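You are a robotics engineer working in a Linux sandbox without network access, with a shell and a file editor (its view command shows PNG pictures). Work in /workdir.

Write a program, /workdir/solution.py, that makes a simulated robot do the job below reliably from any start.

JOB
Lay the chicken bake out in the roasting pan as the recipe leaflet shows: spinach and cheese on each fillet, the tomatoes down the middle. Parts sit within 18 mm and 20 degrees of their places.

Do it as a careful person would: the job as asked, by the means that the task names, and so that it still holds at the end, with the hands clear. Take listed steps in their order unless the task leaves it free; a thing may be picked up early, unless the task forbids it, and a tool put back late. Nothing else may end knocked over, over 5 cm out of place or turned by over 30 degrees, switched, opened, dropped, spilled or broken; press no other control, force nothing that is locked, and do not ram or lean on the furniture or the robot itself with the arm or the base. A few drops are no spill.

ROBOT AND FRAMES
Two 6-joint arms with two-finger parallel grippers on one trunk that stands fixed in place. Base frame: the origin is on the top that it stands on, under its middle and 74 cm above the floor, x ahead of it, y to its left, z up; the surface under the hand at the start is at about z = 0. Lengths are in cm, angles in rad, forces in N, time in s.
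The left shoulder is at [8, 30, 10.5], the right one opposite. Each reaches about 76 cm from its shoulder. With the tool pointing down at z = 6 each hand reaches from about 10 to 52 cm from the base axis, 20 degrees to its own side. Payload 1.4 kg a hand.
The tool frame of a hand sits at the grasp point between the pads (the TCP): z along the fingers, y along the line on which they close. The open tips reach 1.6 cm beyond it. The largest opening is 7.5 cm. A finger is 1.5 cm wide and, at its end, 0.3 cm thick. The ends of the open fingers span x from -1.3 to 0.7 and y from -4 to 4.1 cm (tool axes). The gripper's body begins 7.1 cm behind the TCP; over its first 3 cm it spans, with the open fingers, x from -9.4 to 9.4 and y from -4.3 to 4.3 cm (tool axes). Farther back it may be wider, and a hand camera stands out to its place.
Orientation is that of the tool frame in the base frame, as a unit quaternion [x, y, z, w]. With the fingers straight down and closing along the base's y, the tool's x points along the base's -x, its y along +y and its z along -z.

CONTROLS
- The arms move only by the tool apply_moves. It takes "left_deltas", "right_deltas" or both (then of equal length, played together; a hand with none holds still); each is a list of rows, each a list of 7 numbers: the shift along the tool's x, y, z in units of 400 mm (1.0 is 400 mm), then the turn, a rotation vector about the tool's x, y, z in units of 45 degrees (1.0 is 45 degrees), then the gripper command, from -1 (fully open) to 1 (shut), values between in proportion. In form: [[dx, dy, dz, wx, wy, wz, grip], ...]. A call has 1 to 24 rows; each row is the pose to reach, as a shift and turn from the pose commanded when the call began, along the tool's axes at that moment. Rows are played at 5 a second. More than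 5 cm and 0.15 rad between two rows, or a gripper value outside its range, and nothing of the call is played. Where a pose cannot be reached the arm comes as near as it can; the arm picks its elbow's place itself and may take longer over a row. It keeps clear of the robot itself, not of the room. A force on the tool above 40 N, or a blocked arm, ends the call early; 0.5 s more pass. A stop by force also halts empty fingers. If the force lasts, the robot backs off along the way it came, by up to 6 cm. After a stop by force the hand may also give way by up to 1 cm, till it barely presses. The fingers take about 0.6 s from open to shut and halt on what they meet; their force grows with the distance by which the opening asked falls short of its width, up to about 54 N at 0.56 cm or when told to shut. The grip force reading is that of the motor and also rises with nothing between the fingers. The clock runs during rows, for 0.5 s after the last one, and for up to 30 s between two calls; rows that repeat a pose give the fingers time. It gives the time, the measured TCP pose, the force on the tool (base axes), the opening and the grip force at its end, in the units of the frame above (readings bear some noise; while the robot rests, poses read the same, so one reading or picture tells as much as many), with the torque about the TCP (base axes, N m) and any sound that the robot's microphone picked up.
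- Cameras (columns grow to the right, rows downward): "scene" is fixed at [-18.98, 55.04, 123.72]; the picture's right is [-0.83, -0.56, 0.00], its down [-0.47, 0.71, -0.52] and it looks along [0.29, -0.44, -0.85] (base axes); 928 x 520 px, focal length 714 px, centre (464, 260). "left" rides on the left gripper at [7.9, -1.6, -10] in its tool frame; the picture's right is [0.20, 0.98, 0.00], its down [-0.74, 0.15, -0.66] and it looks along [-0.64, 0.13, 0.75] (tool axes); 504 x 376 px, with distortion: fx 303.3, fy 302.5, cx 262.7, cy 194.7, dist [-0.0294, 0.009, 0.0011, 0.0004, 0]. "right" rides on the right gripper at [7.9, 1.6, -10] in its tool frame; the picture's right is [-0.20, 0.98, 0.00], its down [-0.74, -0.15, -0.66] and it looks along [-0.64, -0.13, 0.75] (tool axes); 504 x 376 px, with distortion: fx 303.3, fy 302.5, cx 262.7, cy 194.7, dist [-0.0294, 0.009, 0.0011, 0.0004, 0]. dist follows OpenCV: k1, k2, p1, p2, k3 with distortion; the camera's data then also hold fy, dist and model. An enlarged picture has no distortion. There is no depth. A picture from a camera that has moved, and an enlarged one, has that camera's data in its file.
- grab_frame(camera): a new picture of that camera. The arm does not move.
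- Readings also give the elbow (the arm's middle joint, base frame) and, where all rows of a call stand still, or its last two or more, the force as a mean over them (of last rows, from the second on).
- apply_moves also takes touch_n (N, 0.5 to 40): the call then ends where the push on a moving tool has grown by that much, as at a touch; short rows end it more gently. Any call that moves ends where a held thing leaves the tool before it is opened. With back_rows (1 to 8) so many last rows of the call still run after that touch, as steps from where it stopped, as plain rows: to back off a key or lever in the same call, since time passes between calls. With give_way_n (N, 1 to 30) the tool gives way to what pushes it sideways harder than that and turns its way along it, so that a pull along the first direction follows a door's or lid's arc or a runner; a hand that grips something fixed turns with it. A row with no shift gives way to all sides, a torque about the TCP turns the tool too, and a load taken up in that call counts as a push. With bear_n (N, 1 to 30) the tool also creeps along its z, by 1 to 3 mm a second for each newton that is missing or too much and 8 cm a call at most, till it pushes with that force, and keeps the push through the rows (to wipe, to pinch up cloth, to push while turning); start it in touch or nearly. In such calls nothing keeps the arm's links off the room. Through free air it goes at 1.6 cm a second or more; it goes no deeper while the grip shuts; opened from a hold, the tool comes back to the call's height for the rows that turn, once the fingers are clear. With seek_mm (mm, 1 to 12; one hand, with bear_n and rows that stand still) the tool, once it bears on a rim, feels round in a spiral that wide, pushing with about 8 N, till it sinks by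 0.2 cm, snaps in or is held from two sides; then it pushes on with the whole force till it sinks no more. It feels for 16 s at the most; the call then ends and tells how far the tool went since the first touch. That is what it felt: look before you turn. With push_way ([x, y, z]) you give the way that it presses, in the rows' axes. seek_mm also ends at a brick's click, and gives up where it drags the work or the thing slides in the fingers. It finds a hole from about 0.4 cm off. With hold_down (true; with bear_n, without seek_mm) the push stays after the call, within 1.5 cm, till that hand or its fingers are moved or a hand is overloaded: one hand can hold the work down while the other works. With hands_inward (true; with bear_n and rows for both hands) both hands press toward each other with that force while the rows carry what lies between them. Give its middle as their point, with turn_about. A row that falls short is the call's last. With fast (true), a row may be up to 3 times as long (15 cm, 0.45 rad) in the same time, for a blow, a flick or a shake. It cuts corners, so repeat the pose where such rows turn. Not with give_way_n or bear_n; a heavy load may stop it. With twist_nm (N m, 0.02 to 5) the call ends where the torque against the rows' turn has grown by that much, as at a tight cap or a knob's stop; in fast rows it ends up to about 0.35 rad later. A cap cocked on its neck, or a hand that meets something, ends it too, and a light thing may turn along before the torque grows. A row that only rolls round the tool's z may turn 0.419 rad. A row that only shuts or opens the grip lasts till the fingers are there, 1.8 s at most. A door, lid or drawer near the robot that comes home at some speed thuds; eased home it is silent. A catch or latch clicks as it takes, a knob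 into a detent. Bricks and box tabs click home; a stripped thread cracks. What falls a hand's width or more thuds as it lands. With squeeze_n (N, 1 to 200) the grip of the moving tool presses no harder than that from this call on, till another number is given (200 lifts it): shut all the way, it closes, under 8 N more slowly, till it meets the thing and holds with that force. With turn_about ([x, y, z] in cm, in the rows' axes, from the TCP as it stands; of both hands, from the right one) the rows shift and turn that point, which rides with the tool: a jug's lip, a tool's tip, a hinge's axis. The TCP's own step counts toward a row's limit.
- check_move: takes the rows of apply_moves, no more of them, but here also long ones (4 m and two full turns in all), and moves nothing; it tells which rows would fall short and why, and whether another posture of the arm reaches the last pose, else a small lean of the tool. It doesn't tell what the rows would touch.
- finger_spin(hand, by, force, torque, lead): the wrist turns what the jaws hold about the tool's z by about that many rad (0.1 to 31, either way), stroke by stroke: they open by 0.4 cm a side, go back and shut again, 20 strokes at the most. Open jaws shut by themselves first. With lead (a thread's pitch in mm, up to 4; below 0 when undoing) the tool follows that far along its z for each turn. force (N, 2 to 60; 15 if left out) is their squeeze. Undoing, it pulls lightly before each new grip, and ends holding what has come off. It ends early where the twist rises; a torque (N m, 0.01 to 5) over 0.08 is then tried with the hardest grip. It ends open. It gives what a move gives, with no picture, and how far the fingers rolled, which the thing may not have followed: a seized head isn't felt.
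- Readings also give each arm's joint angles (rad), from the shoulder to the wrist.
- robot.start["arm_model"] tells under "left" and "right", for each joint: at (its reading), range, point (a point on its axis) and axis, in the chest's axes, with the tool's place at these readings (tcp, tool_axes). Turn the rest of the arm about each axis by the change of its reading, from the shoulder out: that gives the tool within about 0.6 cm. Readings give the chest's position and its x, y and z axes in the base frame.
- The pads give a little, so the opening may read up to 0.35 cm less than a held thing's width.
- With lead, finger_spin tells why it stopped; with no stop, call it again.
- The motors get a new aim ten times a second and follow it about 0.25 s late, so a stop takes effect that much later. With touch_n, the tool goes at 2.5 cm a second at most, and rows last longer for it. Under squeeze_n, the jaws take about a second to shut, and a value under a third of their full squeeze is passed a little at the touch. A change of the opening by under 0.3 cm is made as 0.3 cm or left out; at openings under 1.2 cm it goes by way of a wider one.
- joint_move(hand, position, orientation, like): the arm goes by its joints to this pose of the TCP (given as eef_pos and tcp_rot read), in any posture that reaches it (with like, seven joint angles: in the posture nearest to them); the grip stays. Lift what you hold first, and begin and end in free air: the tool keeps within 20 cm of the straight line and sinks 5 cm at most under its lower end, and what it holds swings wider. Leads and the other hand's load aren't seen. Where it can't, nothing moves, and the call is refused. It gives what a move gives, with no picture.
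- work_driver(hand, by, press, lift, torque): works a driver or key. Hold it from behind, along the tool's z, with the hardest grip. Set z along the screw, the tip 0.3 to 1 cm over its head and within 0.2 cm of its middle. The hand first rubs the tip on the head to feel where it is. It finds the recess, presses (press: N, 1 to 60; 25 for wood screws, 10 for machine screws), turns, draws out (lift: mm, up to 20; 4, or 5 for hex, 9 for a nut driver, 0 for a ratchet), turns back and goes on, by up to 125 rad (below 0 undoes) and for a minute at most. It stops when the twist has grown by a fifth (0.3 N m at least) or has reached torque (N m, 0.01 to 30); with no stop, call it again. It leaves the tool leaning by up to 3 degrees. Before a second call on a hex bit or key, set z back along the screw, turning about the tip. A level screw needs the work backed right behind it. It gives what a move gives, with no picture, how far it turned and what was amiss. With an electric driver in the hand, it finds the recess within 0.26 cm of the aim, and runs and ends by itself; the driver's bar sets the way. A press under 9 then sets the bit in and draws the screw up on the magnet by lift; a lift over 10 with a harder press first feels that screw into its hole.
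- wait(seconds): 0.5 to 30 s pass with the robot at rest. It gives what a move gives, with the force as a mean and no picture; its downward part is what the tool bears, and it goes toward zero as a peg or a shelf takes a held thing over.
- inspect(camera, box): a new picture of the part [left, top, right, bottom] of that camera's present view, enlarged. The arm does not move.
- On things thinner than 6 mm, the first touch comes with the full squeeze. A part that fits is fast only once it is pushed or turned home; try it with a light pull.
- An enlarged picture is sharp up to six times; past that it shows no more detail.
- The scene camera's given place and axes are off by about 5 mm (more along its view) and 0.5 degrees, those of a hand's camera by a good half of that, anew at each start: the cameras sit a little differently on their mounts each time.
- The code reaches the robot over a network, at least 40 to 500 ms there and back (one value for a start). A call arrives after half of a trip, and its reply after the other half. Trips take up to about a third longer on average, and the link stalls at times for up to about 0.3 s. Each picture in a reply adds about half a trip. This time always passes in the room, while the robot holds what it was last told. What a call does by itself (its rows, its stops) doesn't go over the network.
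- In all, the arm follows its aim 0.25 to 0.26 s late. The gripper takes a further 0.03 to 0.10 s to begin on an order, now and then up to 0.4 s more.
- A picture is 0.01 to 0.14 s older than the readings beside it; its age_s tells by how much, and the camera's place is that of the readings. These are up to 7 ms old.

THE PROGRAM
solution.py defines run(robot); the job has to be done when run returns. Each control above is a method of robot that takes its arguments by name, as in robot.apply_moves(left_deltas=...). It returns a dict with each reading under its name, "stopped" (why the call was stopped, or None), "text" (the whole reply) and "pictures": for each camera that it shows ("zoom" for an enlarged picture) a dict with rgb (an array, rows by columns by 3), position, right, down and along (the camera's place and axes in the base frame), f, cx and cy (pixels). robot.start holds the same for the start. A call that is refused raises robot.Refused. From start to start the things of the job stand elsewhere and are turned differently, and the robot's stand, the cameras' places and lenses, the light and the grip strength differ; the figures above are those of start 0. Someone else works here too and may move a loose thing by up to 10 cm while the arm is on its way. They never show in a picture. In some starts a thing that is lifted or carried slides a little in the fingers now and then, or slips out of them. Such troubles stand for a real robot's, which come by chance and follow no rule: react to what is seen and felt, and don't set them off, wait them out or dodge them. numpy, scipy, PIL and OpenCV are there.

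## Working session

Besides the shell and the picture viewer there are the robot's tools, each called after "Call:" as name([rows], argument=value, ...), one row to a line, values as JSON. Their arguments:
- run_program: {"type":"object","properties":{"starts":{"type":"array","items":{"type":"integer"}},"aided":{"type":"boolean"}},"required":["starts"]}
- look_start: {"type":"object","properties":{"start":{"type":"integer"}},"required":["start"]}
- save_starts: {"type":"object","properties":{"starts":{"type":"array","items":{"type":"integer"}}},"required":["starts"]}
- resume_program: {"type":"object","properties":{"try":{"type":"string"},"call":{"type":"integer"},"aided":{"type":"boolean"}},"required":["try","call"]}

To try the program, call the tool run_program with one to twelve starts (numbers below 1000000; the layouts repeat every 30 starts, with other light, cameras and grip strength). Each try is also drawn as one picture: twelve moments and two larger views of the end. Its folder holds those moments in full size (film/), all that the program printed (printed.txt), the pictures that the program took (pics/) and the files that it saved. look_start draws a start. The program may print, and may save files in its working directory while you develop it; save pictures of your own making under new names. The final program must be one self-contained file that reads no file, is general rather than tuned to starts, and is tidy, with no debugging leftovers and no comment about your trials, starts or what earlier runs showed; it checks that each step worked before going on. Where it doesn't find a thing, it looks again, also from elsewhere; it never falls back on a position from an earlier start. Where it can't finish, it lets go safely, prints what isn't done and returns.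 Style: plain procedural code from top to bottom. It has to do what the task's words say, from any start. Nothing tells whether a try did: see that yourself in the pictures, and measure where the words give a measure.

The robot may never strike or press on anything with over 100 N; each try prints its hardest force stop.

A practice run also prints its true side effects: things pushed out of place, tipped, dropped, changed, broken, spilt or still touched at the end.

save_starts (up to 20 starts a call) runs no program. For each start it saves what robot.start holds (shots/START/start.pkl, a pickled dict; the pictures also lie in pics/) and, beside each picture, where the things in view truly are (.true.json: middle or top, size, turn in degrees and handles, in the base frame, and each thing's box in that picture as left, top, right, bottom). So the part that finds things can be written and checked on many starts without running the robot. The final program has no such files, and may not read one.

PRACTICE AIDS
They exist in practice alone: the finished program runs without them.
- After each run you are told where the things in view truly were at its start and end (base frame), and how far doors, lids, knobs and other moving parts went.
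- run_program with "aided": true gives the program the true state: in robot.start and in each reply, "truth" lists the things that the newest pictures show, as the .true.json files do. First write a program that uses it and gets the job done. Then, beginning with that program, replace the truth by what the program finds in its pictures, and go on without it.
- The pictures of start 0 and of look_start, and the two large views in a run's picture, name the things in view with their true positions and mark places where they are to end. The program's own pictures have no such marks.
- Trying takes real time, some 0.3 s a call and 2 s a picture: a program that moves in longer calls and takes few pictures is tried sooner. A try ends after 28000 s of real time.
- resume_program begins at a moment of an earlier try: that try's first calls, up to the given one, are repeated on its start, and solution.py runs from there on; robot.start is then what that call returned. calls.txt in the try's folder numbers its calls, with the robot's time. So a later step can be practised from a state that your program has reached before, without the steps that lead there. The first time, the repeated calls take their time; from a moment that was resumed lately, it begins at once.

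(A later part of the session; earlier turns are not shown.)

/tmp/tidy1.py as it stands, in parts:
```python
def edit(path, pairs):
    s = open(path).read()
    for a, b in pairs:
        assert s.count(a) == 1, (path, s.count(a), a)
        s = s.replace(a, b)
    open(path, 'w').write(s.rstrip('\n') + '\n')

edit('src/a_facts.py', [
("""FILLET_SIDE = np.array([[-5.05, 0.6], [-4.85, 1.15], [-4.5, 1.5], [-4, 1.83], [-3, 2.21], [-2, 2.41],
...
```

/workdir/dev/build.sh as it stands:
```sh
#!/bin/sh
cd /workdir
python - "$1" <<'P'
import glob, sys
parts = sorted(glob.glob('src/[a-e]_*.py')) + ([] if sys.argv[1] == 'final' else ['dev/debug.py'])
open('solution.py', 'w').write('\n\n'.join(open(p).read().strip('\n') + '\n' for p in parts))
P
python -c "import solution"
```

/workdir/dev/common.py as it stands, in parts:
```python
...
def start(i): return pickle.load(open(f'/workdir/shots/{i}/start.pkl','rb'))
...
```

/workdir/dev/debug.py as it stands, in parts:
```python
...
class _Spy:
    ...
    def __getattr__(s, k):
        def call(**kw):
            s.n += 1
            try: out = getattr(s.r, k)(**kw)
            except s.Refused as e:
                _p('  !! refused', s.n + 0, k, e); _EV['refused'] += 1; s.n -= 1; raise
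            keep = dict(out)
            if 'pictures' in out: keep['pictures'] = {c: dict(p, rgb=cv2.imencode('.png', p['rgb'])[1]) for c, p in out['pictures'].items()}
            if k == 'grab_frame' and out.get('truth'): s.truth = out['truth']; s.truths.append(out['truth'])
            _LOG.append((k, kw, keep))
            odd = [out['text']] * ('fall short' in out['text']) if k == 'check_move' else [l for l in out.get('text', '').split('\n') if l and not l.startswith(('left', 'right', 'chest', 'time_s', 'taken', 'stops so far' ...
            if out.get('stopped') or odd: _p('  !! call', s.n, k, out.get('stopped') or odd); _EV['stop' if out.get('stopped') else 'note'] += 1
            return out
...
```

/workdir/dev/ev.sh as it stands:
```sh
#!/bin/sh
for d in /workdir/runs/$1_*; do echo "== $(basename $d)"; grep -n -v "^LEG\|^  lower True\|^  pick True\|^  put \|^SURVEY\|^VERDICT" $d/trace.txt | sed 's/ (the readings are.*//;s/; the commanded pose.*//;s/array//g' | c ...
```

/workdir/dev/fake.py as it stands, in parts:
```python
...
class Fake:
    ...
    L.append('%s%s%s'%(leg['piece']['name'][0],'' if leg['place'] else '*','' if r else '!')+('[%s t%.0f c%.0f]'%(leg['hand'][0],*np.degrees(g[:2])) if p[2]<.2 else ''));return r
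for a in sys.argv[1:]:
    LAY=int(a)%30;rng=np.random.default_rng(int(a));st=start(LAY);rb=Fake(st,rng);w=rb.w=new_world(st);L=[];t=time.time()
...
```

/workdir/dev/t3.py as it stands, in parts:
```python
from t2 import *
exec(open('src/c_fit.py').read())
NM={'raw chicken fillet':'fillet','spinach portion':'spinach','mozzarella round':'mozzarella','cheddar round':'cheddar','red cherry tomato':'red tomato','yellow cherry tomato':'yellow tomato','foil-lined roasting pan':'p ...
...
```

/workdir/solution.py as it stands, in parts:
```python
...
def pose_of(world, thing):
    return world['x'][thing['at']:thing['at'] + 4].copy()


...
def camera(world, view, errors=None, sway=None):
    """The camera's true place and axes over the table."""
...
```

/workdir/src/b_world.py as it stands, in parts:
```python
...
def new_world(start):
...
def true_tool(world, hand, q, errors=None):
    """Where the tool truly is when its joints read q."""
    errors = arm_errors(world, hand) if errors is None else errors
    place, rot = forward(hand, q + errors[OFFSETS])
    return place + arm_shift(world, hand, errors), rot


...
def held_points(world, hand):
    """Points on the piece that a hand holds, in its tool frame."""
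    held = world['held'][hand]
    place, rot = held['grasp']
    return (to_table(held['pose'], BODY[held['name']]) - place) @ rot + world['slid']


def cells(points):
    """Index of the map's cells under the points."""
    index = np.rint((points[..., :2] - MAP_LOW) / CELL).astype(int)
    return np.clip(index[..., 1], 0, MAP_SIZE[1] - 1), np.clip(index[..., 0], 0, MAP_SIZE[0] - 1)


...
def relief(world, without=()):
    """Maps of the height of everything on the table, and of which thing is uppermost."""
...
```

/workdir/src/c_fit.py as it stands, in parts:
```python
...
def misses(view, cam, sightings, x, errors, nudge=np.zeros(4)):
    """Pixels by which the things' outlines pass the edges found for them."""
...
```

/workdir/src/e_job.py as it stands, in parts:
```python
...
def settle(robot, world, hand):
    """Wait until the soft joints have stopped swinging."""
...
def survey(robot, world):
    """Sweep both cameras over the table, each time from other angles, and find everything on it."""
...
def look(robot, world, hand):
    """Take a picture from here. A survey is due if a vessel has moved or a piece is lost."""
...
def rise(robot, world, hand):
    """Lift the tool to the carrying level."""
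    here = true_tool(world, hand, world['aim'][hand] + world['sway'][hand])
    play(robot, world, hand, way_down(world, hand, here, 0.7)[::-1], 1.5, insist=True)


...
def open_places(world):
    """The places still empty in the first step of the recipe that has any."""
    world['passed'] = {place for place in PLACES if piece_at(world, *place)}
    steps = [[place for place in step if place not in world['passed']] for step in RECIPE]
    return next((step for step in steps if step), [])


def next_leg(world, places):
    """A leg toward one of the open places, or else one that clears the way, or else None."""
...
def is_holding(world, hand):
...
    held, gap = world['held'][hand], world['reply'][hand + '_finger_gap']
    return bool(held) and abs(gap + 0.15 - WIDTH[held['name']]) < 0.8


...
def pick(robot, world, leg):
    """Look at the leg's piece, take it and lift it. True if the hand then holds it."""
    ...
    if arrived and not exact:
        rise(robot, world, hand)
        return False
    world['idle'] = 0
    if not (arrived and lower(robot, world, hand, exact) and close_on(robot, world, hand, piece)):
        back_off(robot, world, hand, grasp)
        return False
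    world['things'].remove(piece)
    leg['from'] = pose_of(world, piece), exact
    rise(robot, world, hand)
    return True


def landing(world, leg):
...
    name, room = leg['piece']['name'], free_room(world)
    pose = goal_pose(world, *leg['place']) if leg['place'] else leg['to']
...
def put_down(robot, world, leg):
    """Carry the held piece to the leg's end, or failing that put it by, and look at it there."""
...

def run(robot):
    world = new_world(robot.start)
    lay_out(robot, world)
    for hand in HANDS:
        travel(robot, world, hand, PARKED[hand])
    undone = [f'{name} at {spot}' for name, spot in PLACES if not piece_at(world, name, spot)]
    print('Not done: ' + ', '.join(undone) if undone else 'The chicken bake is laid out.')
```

```bash
cd /workdir && sed -i 's|"""The grasp moved along with a small change in its piece.s pose; None if the change is large."""|"""The grasp moved along with a small change in its piece'"'"'s pose; None for a large change."""|' src/e_job.py && grep -n '.\{101,\}' src/*.py; sh dev/build.sh && cp -r src src_v7 && cd dev && python - <<'E'
import sys
sys.argv=['x']
exec(open('fake.py').read().split('for a in sys.argv')[0])
LAY=3;rng=np.random.default_rng(3);st=start(LAY);rb=Fake(st,rng);w=rb.w=new_world(st);L=[]
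survey(rb,w)
leg=next_leg(w,open_places(w));print(pick(rb,w,leg))
_lo=lower
def lower(*a): return False
_lg=let_go
def let_go(rb,w,h,g):
    p,R=true_tool(w,h,w['aim'][h]);pts=held_points(w,h)@R.T+p;print('let go at',p,'lowest',pts[:,2].min(),'over',relief(w)[0][cells(pts)].max());_lg(rb,w,h,g)
put_down(rb,w,leg);print(w['held'],w['stale'],len(w['baulked']),rb.bad)
E
(timeout 560 python fake.py 0 1 2 3 5 6 7 8 9 10 > /tmp/f1.txt 2>&1 &  timeout 560 python fake.py 11 12 13 14 15 16 17 18 44 32 > /tmp/f2.txt 2>&1; wait); cat /tmp/f1.txt /tmp/f2.txt | cut -c1-220
```

```text
True
let go at [28.85 33.1   2.25] lowest 0.400000005960472 over 0.4
{'left': None, 'right': None} True 8 []
0 undone [] ffff*fryyrssssmmcc moves 354 t 875 short 0 self 2.1 bias 0.1 pitch -2 bad [] cpu 33
1 undone [] fff*ff*fryyrssssmmcc[r t-10 c0] moves 369 t 912 short 0 self 1.8 bias 0.1 pitch 0 bad [] cpu 35
2 undone [] fff*ffryyrssssmmcc[r t-40 c0] moves 348 t 854 short 0 self 1.1 bias 0.1 pitch 4 bad [] cpu 41
3 undone [] fff*ff*fryyrssssmmcc moves 370 t 909 short 0 self 3.2 bias 0.8 pitch 1 bad [] cpu 36
5 undone [] fff*ff*fryyrssssmmcc[r t-15 c0] moves 380 t 960 short 0 self 1.6 bias -0.3 pitch 1 bad [] cpu 35
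6 undone [] ffffryyrssssmmcc[r t0 c0] moves 335 t 835 short 0 self 2.4 bias 0.4 pitch 1 bad [] cpu 33
7 undone [] ffffryyr[r t-15 c0]ssssmmcc moves 334 t 828 short 0 self 1.6 bias 0.0 pitch 2 bad [] cpu 32
8 undone [] ffffry*yy*yrssssmmcc[l t-5 c0] moves 375 t 937 short 0 self 2.6 bias -0.7 pitch 3 bad [] cpu 41
9 undone [] ffffryy*yr[r t-20 c0]ssssmmc[l t0 c0]c moves 360 t 912 short 0 self 0.8 bias -0.3 pitch -8 bad [] cpu 41
10 undone [] fff*ffryy[r t15 c0]r[r t-5 c0]ssssmmcc[r t-10 c0] moves 349 t 859 short 0 self 1.5 bias -0.4 pitch -3 bad [] cpu 33
11 undone [] ffffryyrssssmmcc[r t-25 c0] moves 333 t 818 short 0 self 1.2 bias 0.0 pitch 6 bad [] cpu 31
12 undone [] ffffryyrssssmmcc[r t-20 c0] moves 346 t 886 short 0 self 1.9 bias -0.0 pitch -0 bad [] cpu 31
13 undone [] fff*ff*fryyrssssmmcc moves 368 t 909 short 0 self 3.1 bias 0.7 pitch 2 bad [] cpu 36
14 undone [] fff*ff*fryyr[r t-20 c0]ssssmmcc moves 373 t 931 short 0 self -0.3 bias 0.3 pitch 11 bad [] cpu 41
15 undone [] ffffr*ryyrssssm*mmc[l t0 c0]c moves 375 t 947 short 0 self 2.4 bias -0.6 pitch 3 bad [] cpu 46
16 undone [] ffff*fryyrssssmmcc[r t-5 c0] moves 354 t 885 short 0 self 2.3 bias -0.2 pitch 1 bad [] cpu 33
17 undone [] ffffryy*yrssssmmc[l t5 c0]c moves 359 t 901 short 0 self 0.9 bias 0.4 pitch -9 bad [] cpu 35
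18 undone [] ffffryyr[r t0 c0]ssssmmcc[r t-10 c0] moves 337 t 845 short 0 self 1.5 bias -0.2 pitch -4 bad [] cpu 31
44 undone [] fff*ff*fryyr[r t-15 c0]ssssmmcc moves 374 t 938 short 0 self 0.1 bias 0.6 pitch 3 bad [] cpu 40
32 undone [] fff*ffryyrssssmmcc[r t-25 c0] moves 348 t 854 short 0 self 0.8 bias 0.4 pitch -2 bad [] cpu 39
```

```bash
cd /workdir && sed -i "s/('left', 'right', 'chest', 'time_s', 'taken', 'stops so far')/('left', 'right', 'chest', 'head', 'time_s', 'taken', 'stops so far')/" dev/debug.py && sh dev/build.sh; df -h /workdir | tail -1
```

```text
/dev/vda        252G  5.7G   76G   8% /
```

Call:
run_program(starts=[15,16,17,18,32,44], aided=true)

```text
start 15: the program ran to its end; ended at 1623 s after 1341 calls; force stops 0; side effects: none; picture: runs/019_start15/film.png
truly, at the start (base frame, cm): foil-lined roasting pan middle [38.7, 12.5, 2.0], turned -93.0 degrees; raw chicken fillet middle [39.6, 50.1, 1.5], turned 11.0 degrees; spinach portion middle [47.3, -10.3, 1.2], turned -90.0 degrees; mozzarella round middle [47.3, -17.7, 1.2], turned -90.0 degrees; red cherry tomato middle [32.7, -23.1, 1.7], turned -63.0 degrees; raw chicken fillet middle [41.9, 41.4, 1.5], turned -161.0 degrees; spinach portion middle [40.6, -10.3, 1.2], turned -40.0 degrees; cheddar round middle [35.2, -16.9, 1.2], turned 171.0 degrees; yellow cherry tomato middle [47.3, -24.7, 1.7], turned -90.0 degrees; raw chicken fillet middle [26.4, 46.7, 1.5], turned 19.0 degrees; cheddar round middle [11.7, -16.0, 0.8], turned 47.0 degrees; yellow cherry tomato middle [40.6, -24.7, 1.7], turned -90.0 degrees; raw chicken fillet middle [28.7, 38.0, 1.5], turned -169.0 degrees; spinach portion middle [25.3, -8.9, 1.2], turned -97.0 degrees; mozzarella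 round middle [40.6, -17.7, 1.2], turned -90.0 degrees; red cherry tomato middle [27.2, -24.7, 1.7], turned -90.0 degrees
truly, at the end (base frame, cm): foil-lined roasting pan middle [38.7, 12.5, 2.0], turned -93.0 degrees; raw chicken fillet middle [44.3, 18.6, 1.5], turned -92.0 degrees; spinach portion middle [43.8, 5.9, 3.4], turned -83.0 degrees; mozzarella round middle [32.7, 6.2, 5.0], turned -138.0 degrees; red cherry tomato middle [38.5, 2.7, 1.7], turned -79.0 degrees; raw chicken fillet middle [33.4, 19.5, 1.5], turned -94.0 degrees; spinach portion middle [32.7, 6.4, 3.4], turned -112.0 degrees; cheddar round middle [33.7, 19.4, 5.0], turned -158.0 degrees; yellow cherry tomato middle [38.6, 9.3, 1.7], turned -82.0 degrees; raw chicken fillet middle [32.7, 6.3, 1.5], turned -91.0 degrees; spinach portion middle [44.5, 18.5, 3.4], turned -70.0 degrees; cheddar round middle [43.9, 5.5, 5.0], turned -90.0 degrees; yellow cherry tomato middle [39.1, 15.9, 1.7], turned -26.0 degrees; raw chicken fillet middle [43.7, 5.7, 1.5], turned -93.0 degrees; spinach portion middle [33.5, 19.6, 3.4], turned -48.0 degrees; mozzarella round middle [44.4, 18.7, 5.0], turned -57.0 degrees
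The chicken bake is laid out.
VERDICT OK worst 0.6 cm 2 deg {'survey': 3, 'leg': 19, 'relay': 1, 'stop': 1, 'adrift': 1} fz 4 cpu 148

start 16: the program ran to its end; ended at 1497 s after 1147 calls; force stops 0; side effects: none; picture: runs/019_start16/film.png
truly, at the start (base frame, cm): foil-lined roasting pan middle [37.3, 3.0, 2.0], turned -90.0 degrees; raw chicken fillet middle [40.0, 39.4, 1.5], turned 8.0 degrees; spinach portion middle [47.3, -20.3, 1.2], turned -90.0 degrees; mozzarella round middle [47.3, -27.7, 1.2], turned -90.0 degrees; red cherry tomato middle [33.8, -33.8, 1.7], turned -6.0 degrees; raw chicken fillet middle [41.9, 30.6, 1.5], turned -164.0 degrees; spinach portion middle [40.6, -20.3, 1.2], turned -40.0 degrees; cheddar round middle [33.9, -27.7, 1.2], turned -90.0 degrees; yellow cherry tomato middle [47.3, -34.7, 1.7], turned -90.0 degrees; spinach portion middle [33.9, -20.3, 1.2], turned 10.0 degrees; cheddar round middle [17.1, -25.9, 0.8], turned 132.0 degrees; yellow cherry tomato middle [38.6, -33.4, 1.7], turned -164.0 degrees; raw chicken fillet middle [26.4, 27.1, 1.5], turned -2.0 degrees; spinach portion middle [27.2, -20.3, 1.2], turned 60.0 degrees; mozzarella round middle [40.6, -27.7, 1.2], turned -90.0 degrees; red cherry tomato middle [25.1, -33.4, 1.7], turned -125.0 degrees
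truly, at the end (base frame, cm): foil-lined roasting pan middle [37.3, 3.0, 2.0], turned -90.0 degrees; raw chicken fillet middle [31.9, -3.0, 1.5], turned -89.0 degrees; spinach portion middle [31.8, 9.9, 3.4], turned -42.0 degrees; mozzarella round middle [32.4, -3.3, 5.0], turned -50.0 degrees; red cherry tomato middle [37.6, 12.5, 1.7], turned 34.0 degrees; raw chicken fillet middle [32.0, 9.6, 1.5], turned -89.0 degrees; spinach portion middle [43.2, -2.7, 3.4], turned 64.0 degrees; cheddar round middle [43.1, -3.2, 5.0], turned -179.0 degrees; yellow cherry tomato middle [37.5, -0.3, 1.7], turned -106.0 degrees; raw chicken fillet middle [42.9, 9.7, 1.5], turned -90.0 degrees; spinach portion middle [32.0, -3.1, 3.4], turned 32.0 degrees; cheddar round middle [31.5, 9.8, 5.0], turned -15.0 degrees; yellow cherry tomato middle [37.6, 6.7, 1.7], turned 28.0 degrees; raw chicken fillet middle [43.3, -2.6, 1.5], turned -90.0 degrees; spinach portion middle [42.6, 9.9, 3.4], turned 91.0 degrees; mozzarella round middle [42.5, 9.5, 5.0], turned -50.0 degrees
The chicken bake is laid out.
VERDICT ['red tomato unlisted'] worst 1.0 cm 1 deg {'survey': 2, 'leg': 19, 'relay': 1, 'nopick': 1, 'gone': 1, 'new': 1} fz 7 cpu 130

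start 17: the program ran to its end; ended at 1185 s after 1056 calls; force stops 0; side effects: none; picture: runs/019_start17/film.png
truly, at the start (base frame, cm): foil-lined roasting pan middle [35.3, 23.3, 2.0], turned -90.0 degrees; raw chicken fillet middle [38.7, 62.1, 1.5], turned 10.0 degrees; spinach portion middle [47.3, -0.3, 1.2], turned -90.0 degrees; mozzarella round middle [47.3, -7.7, 1.2], turned -90.0 degrees; red cherry tomato middle [33.9, -14.7, 1.7], turned -90.0 degrees; raw chicken fillet middle [40.9, 53.4, 1.5], turned -162.0 degrees; spinach portion middle [40.6, -0.3, 1.2], turned -40.0 degrees; cheddar round middle [27.6, -12.2, 1.2], turned -52.0 degrees; yellow cherry tomato middle [47.3, -14.7, 1.7], turned -90.0 degrees; raw chicken fillet middle [25.5, 58.8, 1.5], turned 18.0 degrees; spinach portion middle [33.9, -0.3, 1.2], turned 10.0 degrees; cheddar round middle [12.2, -13.6, 0.8], turned -160.0 degrees; yellow cherry tomato middle [40.6, -14.7, 1.7], turned -90.0 degrees; raw chicken fillet middle [27.8, 50.1, 1.5], turned -170.0 degrees; spinach portion middle [27.2, -0.3, 1.2], turned 60.0 degrees; mozzarella round middle [40.1, -8.7, 1.2], turned 163.0 degrees
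truly, at the end (base frame, cm): foil-lined roasting pan middle [35.3, 23.3, 2.0], turned -90.0 degrees; raw chicken fillet middle [29.7, 29.7, 1.5], turned -90.0 degrees; spinach portion middle [30.0, 29.8, 3.4], turned -49.0 degrees; mozzarella round middle [30.0, 16.9, 5.0], turned -58.0 degrees; red cherry tomato middle [35.5, 33.2, 1.7], turned -154.0 degrees; raw chicken fillet middle [40.8, 16.7, 1.5], turned -90.0 degrees; spinach portion middle [40.9, 17.0, 3.4], turned -98.0 degrees; cheddar round middle [29.8, 29.9, 5.0], turned -83.0 degrees; yellow cherry tomato middle [35.5, 19.9, 1.7], turned -66.0 degrees; raw chicken fillet middle [29.5, 16.8, 1.5], turned -88.0 degrees; spinach portion middle [29.9, 16.9, 3.4], turned 26.0 degrees; cheddar round middle [40.9, 17.0, 5.0], turned -155.0 degrees; yellow cherry tomato middle [34.9, 26.6, 1.7], turned -43.0 degrees; raw chicken fillet middle [40.7, 29.7, 1.5], turned -91.0 degrees; spinach portion middle [40.5, 29.9, 3.4], turned 116.0 degrees; mozzarella round middle [40.4, 29.9, 5.0], turned 110.0 degrees
The chicken bake is laid out.
VERDICT ['red tomato unlisted'] worst 0.4 cm 2 deg {'survey': 2, 'leg': 18, 'gone': 1, 'new': 1, 'nopick': 2} fz 6 cpu 113

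start 18: the program ran to its end; ended at 1558 s after 1120 calls; force stops 0; side effects: none; picture: runs/019_start18/film.png
truly, at the start (base frame, cm): foil-lined roasting pan middle [36.9, 8.5, 2.0], turned -89.0 degrees; raw chicken fillet middle [40.0, 45.7, 1.5], turned 8.0 degrees; spinach portion middle [47.3, -15.3, 1.2], turned -90.0 degrees; mozzarella round middle [47.3, -22.7, 1.2], turned -90.0 degrees; red cherry tomato middle [31.4, -28.7, 1.7], turned -48.0 degrees; raw chicken fillet middle [41.8, 34.9, 1.5], turned -126.0 degrees; spinach portion middle [40.6, -15.3, 1.2], turned -40.0 degrees; cheddar round middle [33.9, -22.7, 1.2], turned -90.0 degrees; yellow cherry tomato middle [48.3, -30.3, 1.7], turned 25.0 degrees; raw chicken fillet middle [26.7, 42.9, 1.5], turned 16.0 degrees; spinach portion middle [33.9, -15.3, 1.2], turned 10.0 degrees; cheddar round middle [20.3, -22.1, 0.8], turned 87.0 degrees; yellow cherry tomato middle [40.6, -29.7, 1.7], turned -90.0 degrees; spinach portion middle [27.2, -15.3, 1.2], turned 60.0 degrees; mozzarella round middle [40.6, -22.7, 1.2], turned -90.0 degrees; red cherry tomato middle [17.7, -27.8, 1.3], turned -154.0 degrees
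truly, at the end (base frame, cm): foil-lined roasting pan middle [36.9, 8.5, 2.0], turned -89.0 degrees; raw chicken fillet middle [31.6, 1.9, 1.5], turned -89.0 degrees; spinach portion middle [31.3, 15.3, 3.4], turned -42.0 degrees; mozzarella round middle [42.4, 15.5, 5.0], turned -51.0 degrees; red cherry tomato middle [37.1, 18.7, 1.7], turned -16.0 degrees; raw chicken fillet middle [31.4, 15.2, 1.5], turned -90.0 degrees; spinach portion middle [42.6, 2.4, 3.4], turned 80.0 degrees; cheddar round middle [42.5, 2.2, 5.0], turned 54.0 degrees; yellow cherry tomato middle [37.1, 5.3, 1.7], turned 34.0 degrees; raw chicken fillet middle [42.3, 14.9, 1.5], turned -88.0 degrees; spinach portion middle [31.5, 2.2, 3.4], turned 38.0 degrees; cheddar round middle [31.1, 15.2, 5.0], turned -97.0 degrees; yellow cherry tomato middle [36.9, 12.2, 1.7], turned 78.0 degrees; raw chicken fillet middle [42.4, 2.1, 1.5], turned -89.0 degrees; spinach portion middle [42.3, 15.3, 3.4], turned -148.0 degrees; mozzarella round middle [31.3, 2.1, 5.0], turned -50.0 degrees
The chicken bake is laid out.
VERDICT OK worst 0.5 cm 1 deg {'survey': 2, 'leg': 17, 'relay': 1} fz 8 cpu 120

start 32: the program ran to its end; ended at 1314 s after 1129 calls; force stops 0; side effects: none; picture: runs/019_start32/film.png
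truly, at the start (base frame, cm): foil-lined roasting pan middle [28.9, 1.6, 2.0], turned -7.0 degrees; raw chicken fillet middle [40.9, 38.1, 1.5], turned 27.0 degrees; spinach portion middle [47.3, -20.3, 1.2], turned -90.0 degrees; mozzarella round middle [47.2, -28.7, 1.2], turned -52.0 degrees; red cherry tomato middle [32.6, -33.0, 1.7], turned -179.0 degrees; raw chicken fillet middle [40.6, 29.4, 1.5], turned -161.0 degrees; spinach portion middle [40.6, -20.3, 1.2], turned -40.0 degrees; cheddar round middle [33.9, -27.7, 1.2], turned -90.0 degrees; yellow cherry tomato middle [49.9, -37.5, 1.7], turned 149.0 degrees; raw chicken fillet middle [25.2, 34.6, 1.5], turned 19.0 degrees; spinach portion middle [33.9, -20.3, 1.2], turned 10.0 degrees; cheddar round middle [13.4, -37.1, 0.8], turned -103.0 degrees; yellow cherry tomato middle [44.1, -35.8, 1.7], turned 139.0 degrees; raw chicken fillet middle [27.5, 25.9, 1.5], turned -169.0 degrees; spinach portion middle [25.4, -21.4, 1.2], turned -70.0 degrees; mozzarella round middle [40.6, -27.7, 1.2], turned -90.0 degrees
truly, at the end (base frame, cm): foil-lined roasting pan middle [28.9, 1.6, 2.0], turned -7.0 degrees; raw chicken fillet middle [34.8, -4.5, 1.5], turned -7.0 degrees; spinach portion middle [36.0, 6.0, 3.4], turned -160.0 degrees; mozzarella round middle [34.7, -4.6, 5.0], turned -28.0 degrees; red cherry tomato middle [38.8, 0.6, 1.7], turned -139.0 degrees; raw chicken fillet middle [21.6, -3.2, 1.5], turned -8.0 degrees; spinach portion middle [34.9, -4.5, 3.4], turned -39.0 degrees; cheddar round middle [35.7, 6.4, 5.0], turned 70.0 degrees; yellow cherry tomato middle [32.2, 1.4, 1.7], turned -147.0 degrees; raw chicken fillet middle [23.2, 7.8, 1.5], turned -6.0 degrees; spinach portion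 middle [23.1, 7.9, 3.4], turned 57.0 degrees; cheddar round middle [21.6, -3.2, 5.0], turned -63.0 degrees; yellow cherry tomato middle [25.5, 1.9, 1.7], turned -93.0 degrees; raw chicken fillet middle [36.2, 6.3, 1.5], turned -7.0 degrees; spinach portion middle [21.6, -3.1, 3.4], turned -16.0 degrees; mozzarella round middle [23.2, 8.0, 5.0], turned -26.0 degrees
The chicken bake is laid out.
VERDICT ['red tomato unlisted'] worst 0.3 cm 1 deg {'survey': 2, 'leg': 18, 'relay': 2} fz 7 cpu 125

start 44: the program ran to its end; ended at 1654 s after 1300 calls; force stops 0; side effects: none; picture: runs/019_start44/film.png
truly, at the start (base frame, cm): foil-lined roasting pan middle [36.4, 3.2, 2.0], turned -90.0 degrees; raw chicken fillet middle [42.9, 38.5, 1.5], turned -1.0 degrees; spinach portion middle [47.3, -20.3, 1.2], turned -90.0 degrees; mozzarella round middle [47.3, -27.7, 1.2], turned -90.0 degrees; red cherry tomato middle [33.9, -34.7, 1.7], turned -90.0 degrees; raw chicken fillet middle [43.4, 29.5, 1.5], turned -173.0 degrees; spinach portion middle [40.6, -20.3, 1.2], turned -40.0 degrees; cheddar round middle [33.9, -27.7, 1.2], turned -90.0 degrees; yellow cherry tomato middle [47.3, -34.7, 1.7], turned -90.0 degrees; raw chicken fillet middle [29.3, 37.8, 1.5], turned 7.0 degrees; spinach portion middle [33.9, -20.3, 1.2], turned 10.0 degrees; cheddar round middle [27.2, -27.7, 1.2], turned -90.0 degrees; yellow cherry tomato middle [40.6, -34.7, 1.7], turned -90.0 degrees; raw chicken fillet middle [27.9, 28.6, 1.5], turned -166.0 degrees; spinach portion middle [27.2, -20.3, 1.2], turned 60.0 degrees; mozzarella round middle [40.1, -29.1, 1.2], turned -131.0 degrees
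truly, at the end (base frame, cm): foil-lined roasting pan middle [36.4, 3.2, 2.0], turned -90.0 degrees; raw chicken fillet middle [31.0, -3.4, 1.5], turned -90.0 degrees; spinach portion middle [31.1, 9.4, 3.4], turned -97.0 degrees; mozzarella round middle [31.0, -2.9, 5.0], turned -42.0 degrees; red cherry tomato middle [36.6, 13.0, 1.7], turned -59.0 degrees; raw chicken fillet middle [30.8, 9.4, 1.5], turned -91.0 degrees; spinach portion middle [31.0, -3.0, 3.4], turned -8.0 degrees; cheddar round middle [30.9, 9.5, 5.0], turned -147.0 degrees; yellow cherry tomato middle [36.3, 6.7, 1.7], turned 78.0 degrees; raw chicken fillet middle [41.9, 9.6, 1.5], turned -90.0 degrees; spinach portion middle [41.9, -3.8, 3.4], turned -47.0 degrees; cheddar round middle [41.8, -3.4, 5.0], turned -146.0 degrees; yellow cherry tomato middle [36.5, 0.0, 1.7], turned -82.0 degrees; raw chicken fillet middle [41.7, -3.7, 1.5], turned -91.0 degrees; spinach portion middle [41.9, 9.7, 3.4], turned -44.0 degrees; mozzarella round middle [41.8, 9.8, 5.0], turned -171.0 degrees
The chicken bake is laid out.
VERDICT ['red tomato unlisted'] worst 0.5 cm 1 deg {'survey': 3, 'leg': 19, 'relay': 3, 'nopick': 1, 'gone': 1} fz 4 cpu 154
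```

```bash
cd /workdir; sh dev/ev.sh 019 260; grep -n -B3 -A8 "pick False" runs/019_start17/trace.txt | cut -c1-220;  grep -n -B4 -A10 "!! call" runs/019_start15/trace.txt | cut -c1-220
```

```text
== 019_start15
19:  !! call 317 apply_moves stopped in row 8 (left hand): the held thing left the tool
21:  ADRIFT call 319 left
22:  LOOK call 326 gone [] new [] stale True []
23:  LOOK call 328 gone [] new [] stale True []
== 019_start16
88:  LOOK call 931 gone [('cheddar', ([ 16.98, -26.07,   0.09,   0.  ]), '[3.8 6.4 0.1]')] new [('cheddar', ([ 13.04, -32.77,   0.02,   0.  ]), '[-0.2 -0.3  0. ]')] stale False []
89:  pick False gap 6.18 seen 0 err [3.8 6.4 0.1]
== 019_start17
3:  LOOK call 157 gone [('fillet', ([41.23, 53.71,  0.38,  3.46]), '[ 0.2 -2.8 -0. ] -1')] new [('fillet', ([41.28, 56.62,  0.42,  3.45]), '[0.3 0.1 0. ] -1')] stale False []
4:  pick False gap 7.5 seen 0 err [ 0.2 -2.8 -0. ] -1
16:  pick False gap 7.45 seen 1 err [0.3 0.2 0. ] -1
== 019_start18
== 019_start32
== 019_start44
23:  LOOK call 349 gone [('fillet', ([28.08, 28.64,  0.43,  3.4 ]), '[-8.7 -0.3  0. ] -3')] new [] stale True []
24:  pick False gap 7.2 seen 0 err [-8.7 -0.3  0. ] -3
1-SURVEY call 153 n 16 pan 35.5 23.4 0.0 -90 (17/0); fille 33.5 56.4 -0.0 -76 (6/0); toppi 37.3 -7.5 -0.0 -90 (17/0); fille 28.0 50.3 0.4 -169 (5/0); fille 38.9 62.4 0.4 10 (4/0); fille 25.7 59.1 0.4 18 (3/0); fille 41.2
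2-LEG call 153 t 159.7 fillet [41.23 53.73  0.38  3.46] -> [41.   29.89  0.4  -1.57] left tilt 0 cant 0 rise 0.3 ('fillet', (-6.5, 5.5))
3-  LOOK call 157 gone [('fillet', array([41.23, 53.71,  0.38,  3.46]), '[ 0.2 -2.8 -0. ] -1')] new [('fillet', array([41.28, 56.62,  0.42,  3.45]), '[0.3 0.1 0. ] -1')] stale False []
4:  pick False gap 7.5 seen 0 err [ 0.2 -2.8 -0. ] -1
5-LEG call 157 t 185.9 fillet [28.   50.31  0.41  3.33] -> [41.   29.89  0.4  -1.57] left tilt 0 cant 0 rise 0.3 ('fillet', (-6.5, 5.5))
6-  lower True calls 3 miss [-0.08 -0.01 -0.04] aim dz -0.11 force [-1.2, -0.6, 1.9] gap 7.2 q [0.69 0.29 1.91 0.92 0.02 0.65] self 12.9
7-  pick True gap 4.68 seen 1 err [0.2 0.2 0. ] 1
8-  lower True calls 3 miss [ 0.01 -0.08  0.01] aim dz -0.12 force [-0.9, 0.8, 0.6] gap 4.8 q [ 0.12  0.35  1.82  0.96  0.02 -1.31] self 22.1
9-  put [-0.13 -0.09  0.01 -0.  ] seen 1 known True err [0.2 0.1 0. ] 1
10-LEG call 201 t 231.3 fillet [25.74 59.04  0.43  0.31] -> [29.95 16.93  0.4  -1.57] left tilt 0 cant 0 rise 0.3 ('fillet', (6.5, -5.5))
11-  lower True calls 3 miss [ 0.03 -0.07 -0.03] aim dz -0.14 force [-0.3, 0.1, 2.9] gap 7.2 q [0.91 0.46 1.66 1.   0.02 0.75] self 16.0
12-  pick True gap 4.65 seen 1 err [0.2 0.2 0. ] -0
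13-  lower True calls 3 miss [-0.11 -0.05 -0.02] aim dz -0.07 force [-0.1, 0.0, 1.1] gap 4.8 q [-0.65  0.17  2.05  0.91  0.01  1.07] self 14.4
14-  put [-0.24 -0.17  0.01  0.03] seen 1 known True err [ 0.2 -0.   0. ] -1
15-LEG call 247 t 280.8 fillet [41.31 56.64  0.43  3.46] -> [40.97 16.89  0.4  -1.57] left tilt 5 cant 0 rise 0.3 ('fillet', (6.5, 5.5))
16:  pick False gap 7.45 seen 1 err [0.3 0.2 0. ] -1
17-LEG call 254 t 290.3 fillet [41.31 56.67  0.44  3.46] -> [40.97 16.88  0.4  -1.57] left tilt 5 cant 0 rise 0.9 ('fillet', (6.5, 5.5))
18-  lower True calls 6 miss [0.15 0.09 0.02] aim dz 0.21 force [-2.0, -1.0, -2.3] gap 5.8 q [0.63 0.77 1.11 1.16 0.05 0.45] self 15.4
19-  pick True gap 4.65 seen 1 err [0.3 0.2 0.1] -0
20-  lower True calls 3 miss [0.1  0.01 0.09] aim dz -0.20 force [-0.9, -0.2, 1.1] gap 4.8 q [-0.3   0.39  1.71  1.04 -0.07 -1.72] self 22.2
21-  put [-0.03 -0.12 -0.   -0.  ] seen 1 known True err [ 0.1  0.1 -0. ] -0
22-LEG call 300 t 336.6 fillet [38.95 62.36  0.43  0.17] -> [30.02 29.93  0.4  -1.57] left tilt 5 cant 0 rise 0.3 ('fillet', (-6.5, -5.5))
23-  lower True calls 3 miss [-0.06 -0.03 -0.07] aim dz 0.26 force [5.6, 5.6, 0.7] gap 7.2 q [0.75 0.85 0.99 1.2  0.07 0.72] self 15.7
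24-  pick True gap 4.7 seen 1 err [0.3 0.3 0. ] -0
15-  lower True calls 6 miss [ 0.12 -0.04 -0.01] aim dz -0.02 force [-3.1, -2.0, -1.4] gap 4.8 q [ 0.95 -0.08  2.3   0.84 -0.04 -1.8 ] self 9.1
16-  put [-0.2   0.02  0.03  0.  ] seen 1 known True err [0.1 0.3 0. ] -1
17-LEG call 295 t 358.3 fillet [24.79 46.56  0.43 -0.53] -> [43.93  5.84  0.4  -1.63] left tilt 15 cant 0 rise 0.3 ('fillet', (6.5, 5.5))
18-  lower True calls 3 miss [0.08 0.07 0.05] aim dz -0.15 force [-0.6, 0.2, 1.7] gap 7.2 q [ 0.78 -0.08  2.28  0.8   0.22  1.18] self 10.2
19:  !! call 317 apply_moves stopped in row 8 (left hand): the held thing left the tool; the commanded pose is now the measured one
20-  pick True gap 4.0 seen 1 err [0.1 0.3 0. ] -1
21-  ADRIFT call 319 left
22-  LOOK call 326 gone [] new [] stale True []
23-  LOOK call 328 gone [] new [] stale True []
24-  put [-19.1   40.79   0.02   1.09] seen 1 known False err [-0.2  0.7  0. ] -8
25-SURVEY call 482 n 16 pan 38.8 12.6 0.0 -94 (14/0); fille 34.3 44.3 -0.1 -76 (10/0); toppi 37.2 -17.5 -0.1 -90 (15/0); fille 42.0 41.6 0.4 -162 (8/0); red t 32.6 -23.1 0.4 (8/0); red t 27.1 -24.7 0.4 (6/0); yello 47.3 
26-LEG call 482 t 578.2 fillet [25.09 46.14  0.42  5.88] -> [43.91  5.82  0.4  -1.63] left tilt 0 cant 0 rise 0.3 ('fillet', (6.5, 5.5))
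27-  lower True calls 3 miss [-0.08 -0.06 -0.05] aim dz 0.01 force [-0.1, -0.4, 0.7] gap 7.2 q [ 0.59  0.02  2.2   0.84 -0.05  0.87] self 10.1
28-  pick True gap 4.57 seen 1 err [0.1 0.2 0. ] -0
29-  lower True calls 6 miss [-0.04  0.    0.16] aim dz -0.06 force [4.3, -4.0, 4.0] gap 4.8 q [-0.68  0.78  1.12  1.15 -0.05  0.81] self 18.5
```

```bash
cd /workdir && python - <<'E'
exec(open('/tmp/tidy1.py').read().split("edit('src/a_facts.py'")[0])
edit('src/e_job.py', [
("""    leg['from'] = pose_of(world, piece), exact
    rise(robot, world, hand)
    return True
""", """    leg['from'] = pose_of(world, piece), exact
    rise(robot, world, hand)
    settle(robot, world, hand)
    if not is_holding(world, hand):
        look(robot, world, hand)
        return False
    return True
"""),
("""def run(robot):
""", '''def run(robot):
    """Lay the bake out, take the hands clear, and tell what is not done."""
'''),
])
E
sh dev/build.sh final && cp -r src src_v8 && timeout 300 python dev/fake.py 3 9 | cut -c1-200; grep -n -i "debug\|trial\b\|start [0-9]\|open(\|pickle\|truth" solution.py; wc solution.py; sed -n '/^def is_holding/,$p' solution.py
```

```text
3 undone [] fff*ff*fryyrssssmmcc moves 370 t 918 short 0 self 3.2 bias 0.8 pitch 1 bad [] cpu 34
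9 undone [] ffffryy*yr[r t-20 c0]ssssmmc[l t0 c0]c moves 360 t 921 short 0 self 0.8 bias -0.3 pitch -8 bad [] cpu 40
664:                trial = x[own] + d
665:                moved = camera(world, view, trial[:arm], trial[arm:])
666:                slope[:, column] = (misses(view, moved, mine, x, trial) - miss) / 1e-4
708:    trial = dict(world)
710:        places = np.array([on_plane(s['view'], camera(trial, s['view']), s['pixel'], 1.5)
712:        trial = dict(world, things=[])
724:                at = add_thing(trial, name, pose, [5, 5, 0.2, 0.001])['at']
730:        adjust(trial, sightings, (30, 12, 6, 4))
731:    world['x'] = trial['x'][:len(world['x'])]
 1755 10602 81679 solution.py
def is_holding(world, hand):
    """Whether the fingers stand as far apart as their piece is wide."""
    held, gap = world['held'][hand], world['reply'][hand + '_finger_gap']
    return bool(held) and abs(gap + 0.15 - WIDTH[held['name']]) < 0.8


def back_off(robot, world, hand, grasp):
    """Give up a grasp that did not work, so that another one is chosen next time."""
    world['baulked'].append((hand, *grasp))
    rise(robot, world, hand)


def close_on(robot, world, hand, piece):
    """Shut the fingers gently on a piece. False, with them open again, if they did not get it."""
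    name, gap = piece['name'], world['gap'][hand]
    world['held'][hand] = {'name': name, 'pose': pose_of(world, piece),
                           'grasp': tool_now(world, hand)}
    world['gap'][hand] = WIDTH[name]
    send(robot, world, hand, [world['aim'][hand]] * 8, insist=True)
    if not is_holding(world, hand):
        let_go(robot, world, hand, gap)
    return bool(world['held'][hand])


def pick(robot, world, leg):
    """Look at the leg's piece, take it and lift it. True if the hand then holds it."""
    hand, piece = leg['hand'], leg['piece']
    name, pose = piece['name'], pose_of(world, piece)
    grasp = planned_grasp(world, free_room(world, [piece]), leg, pose)
    for farther in (0, 4):
        if not look_at(robot, world, hand, grasp, farther):
            back_off(robot, world, hand, grasp)
            return False
        if world['stale'] or piece not in world['things']:
            return False
        if piece['seen']:
            break
    turned, pose = abs(wrap(pose_of(world, piece)[3] - pose[3])) > 1, pose_of(world, piece)
    room = free_room(world, [piece])
    grasp = planned_grasp(world, room, leg, pose)
    if grasp is None or turned or load_on(world, piece):
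        return False
    set_gap(robot, world, hand, widest_gap(world, hand, room, name, grasp))
    arrived = hover(robot, world, hand, grasp, HEIGHT[name] + 0.7)
    exact = piece in world['things'] and followed(grasp, pose, pose_of(world, piece))
    if arrived and not exact:
        rise(robot, world, hand)
        return False
    world['idle'] = 0
    if not (arrived and lower(robot, world, hand, exact) and close_on(robot, world, hand, piece)):
        back_off(robot, world, hand, grasp)
        return False
    world['things'].remove(piece)
    leg['from'] = pose_of(world, piece), exact
    rise(robot, world, hand)
    settle(robot, world, hand)
    if not is_holding(world, hand):
        look(robot, world, hand)
        return False
    return True


def landing(world, leg):
    """Pose and grasp for setting the held piece down: the leg's end, or where there is room."""
    name, room = leg['piece']['name'], free_room(world)
    pose = goal_pose(world, *leg['place']) if leg['place'] else leg['to']
    if pose is None or occupants(world, name, pose) or not planned_grasp(world, room, leg, pose):
        take = np.full((len(HANDS), len(GRIPS), 1 + (name == 'fillet')), np.inf)
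        take[leg['way']] = 0
        pose = plan_putting_by(world, name, take, room)[0]
        leg.update(place=None, to=pose)
    return leg['from'] if pose is None else (pose, planned_grasp(world, room, leg, pose))


def bring_down(robot, world, leg):
    """One try at bringing the held piece down at its landing. Its pose and grasp there, or None."""
    hand = leg['hand']
    if world['stale']:
        survey(robot, world)
    before, grasp = landing(world, leg)
    if is_holding(world, hand):
        look_at(robot, world, hand, grasp)
    pose, grasp = landing(world, leg)
    changed = world['stale'] or np.linalg.norm(pose[:2] - before[:2]) > 3
    if changed or not is_holding(world, hand):
        return None
    slid = world['slid']
    arrived = hover(robot, world, hand, grasp, 1.4)
    after, slide = landing(world, leg)[0], grasp[1] @ (world['slid'] - slid)
    exact = not world['stale'] and followed(grasp, pose, after - [*slide, 0])
    if not is_holding(world, hand) or (arrived and not exact):
        rise(robot, world, hand)
        return None
    if arrived and lower(robot, world, hand, (exact[0] + [0, 0, 0.15], exact[1])):
        return after, exact
    back_off(robot, world, hand, grasp)
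    return None


def put_down(robot, world, leg):
    """Carry the held piece to the leg's end, or failing that put it by, and look at it there."""
    hand, piece = leg['hand'], leg['piece']
    world['attempts'][leg['place']] += 1
    for tries in range(8):
        if tries == 4:
            leg.update(place=None, to=None)
        landed = bring_down(robot, world, leg)
        if not is_holding(world, hand):
            look(robot, world, hand)
            return
        if landed:
            break
    else:
        sink(robot, world, hand)
        let_go(robot, world, hand, world['gap'][hand] + SPARE)
        rise(robot, world, hand)
        world['stale'] = True
        return
    pose, grasp = landed
    let_go(robot, world, hand, widest_gap(world, hand, free_room(world), piece['name'], grasp))
    world['idle'] = 0
    world['things'].append(piece)
    reset_thing(world, piece, pose)
    rise(robot, world, hand)
    for farther in (0, 4):
        look_at(robot, world, hand, grasp, farther)
        if piece['seen'] or piece not in world['things']:
            break


# ---------------------------------------------------------------- the job

def lay_out(robot, world):
    """Fill the recipe's places step by step, until a survey of the table finds them all right."""
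    for _ in range(70):
        if world['stale']:
            survey(robot, world)
        places = open_places(world)
        leg = next_leg(world, places)
        if leg:
            if pick(robot, world, leg):
                put_down(robot, world, leg)
        elif world['idle'] >= (4 if places else 1):
            return
        else:
            world['stale'] = True


def run(robot):
    """Lay the bake out, take the hands clear, and tell what is not done."""
    world = new_world(robot.start)
    lay_out(robot, world)
    for hand in HANDS:
        travel(robot, world, hand, PARKED[hand])
    undone = [f'{name} at {spot}' for name, spot in PLACES if not piece_at(world, name, spot)]
    print('Not done: ' + ', '.join(undone) if undone else 'The chicken bake is laid out.')
```

```bash
cd /workdir && python - <<'E'
import re
s=open('src/c_fit.py').read()
s=s.replace("trial = x[own] + d","varied = x[own] + d").replace("camera(world, view, trial[:arm], trial[arm:])","camera(world, view, varied[:arm], varied[arm:])").replace("misses(view, moved, mine, x, trial)","misses(view, moved, mine, x, varied)")
s=re.sub(r'\btrial\b','draft',s)
open('src/c_fit.py','w').write(s)
E
sh dev/build.sh final && rm -r src_v8 && cp -r src src_v8 && grep -n "draft\|varied" solution.py && grep -c '.\{101,\}' solution.py; python dev/sv.py 019_start17 | cut -c1-200; md5sum solution.py; tail -3 solution.py
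```

```text
664:                varied = x[own] + d
665:                moved = camera(world, view, varied[:arm], varied[arm:])
666:                slope[:, column] = (misses(view, moved, mine, x, varied) - miss) / 1e-4
708:    draft = dict(world)
710:        places = np.array([on_plane(s['view'], camera(draft, s['view']), s['pixel'], 1.5)
712:        draft = dict(world, things=[])
724:                at = add_thing(draft, name, pose, [5, 5, 0.2, 0.001])['at']
730:        adjust(draft, sightings, (30, 12, 6, 4))
731:    world['x'] = draft['x'][:len(world['x'])]
0
019_start17 {} {} 19 err 0.13 [('fillet tray', array([33.5, 56.4, -0. , -1.3]), 99), ('topping tray', array([37.3, -7.5, -0. , -1.6]), 99), ('red tomato', array([ 24.5, -18. ,   0.4,  -0. ]), np.float
2bd659d6f4557bec1bdc3c17a906bf66  solution.py
        travel(robot, world, hand, PARKED[hand])
    undone = [f'{name} at {spot}' for name, spot in PLACES if not piece_at(world, name, spot)]
    print('Not done: ' + ', '.join(undone) if undone else 'The chicken bake is laid out.')
```

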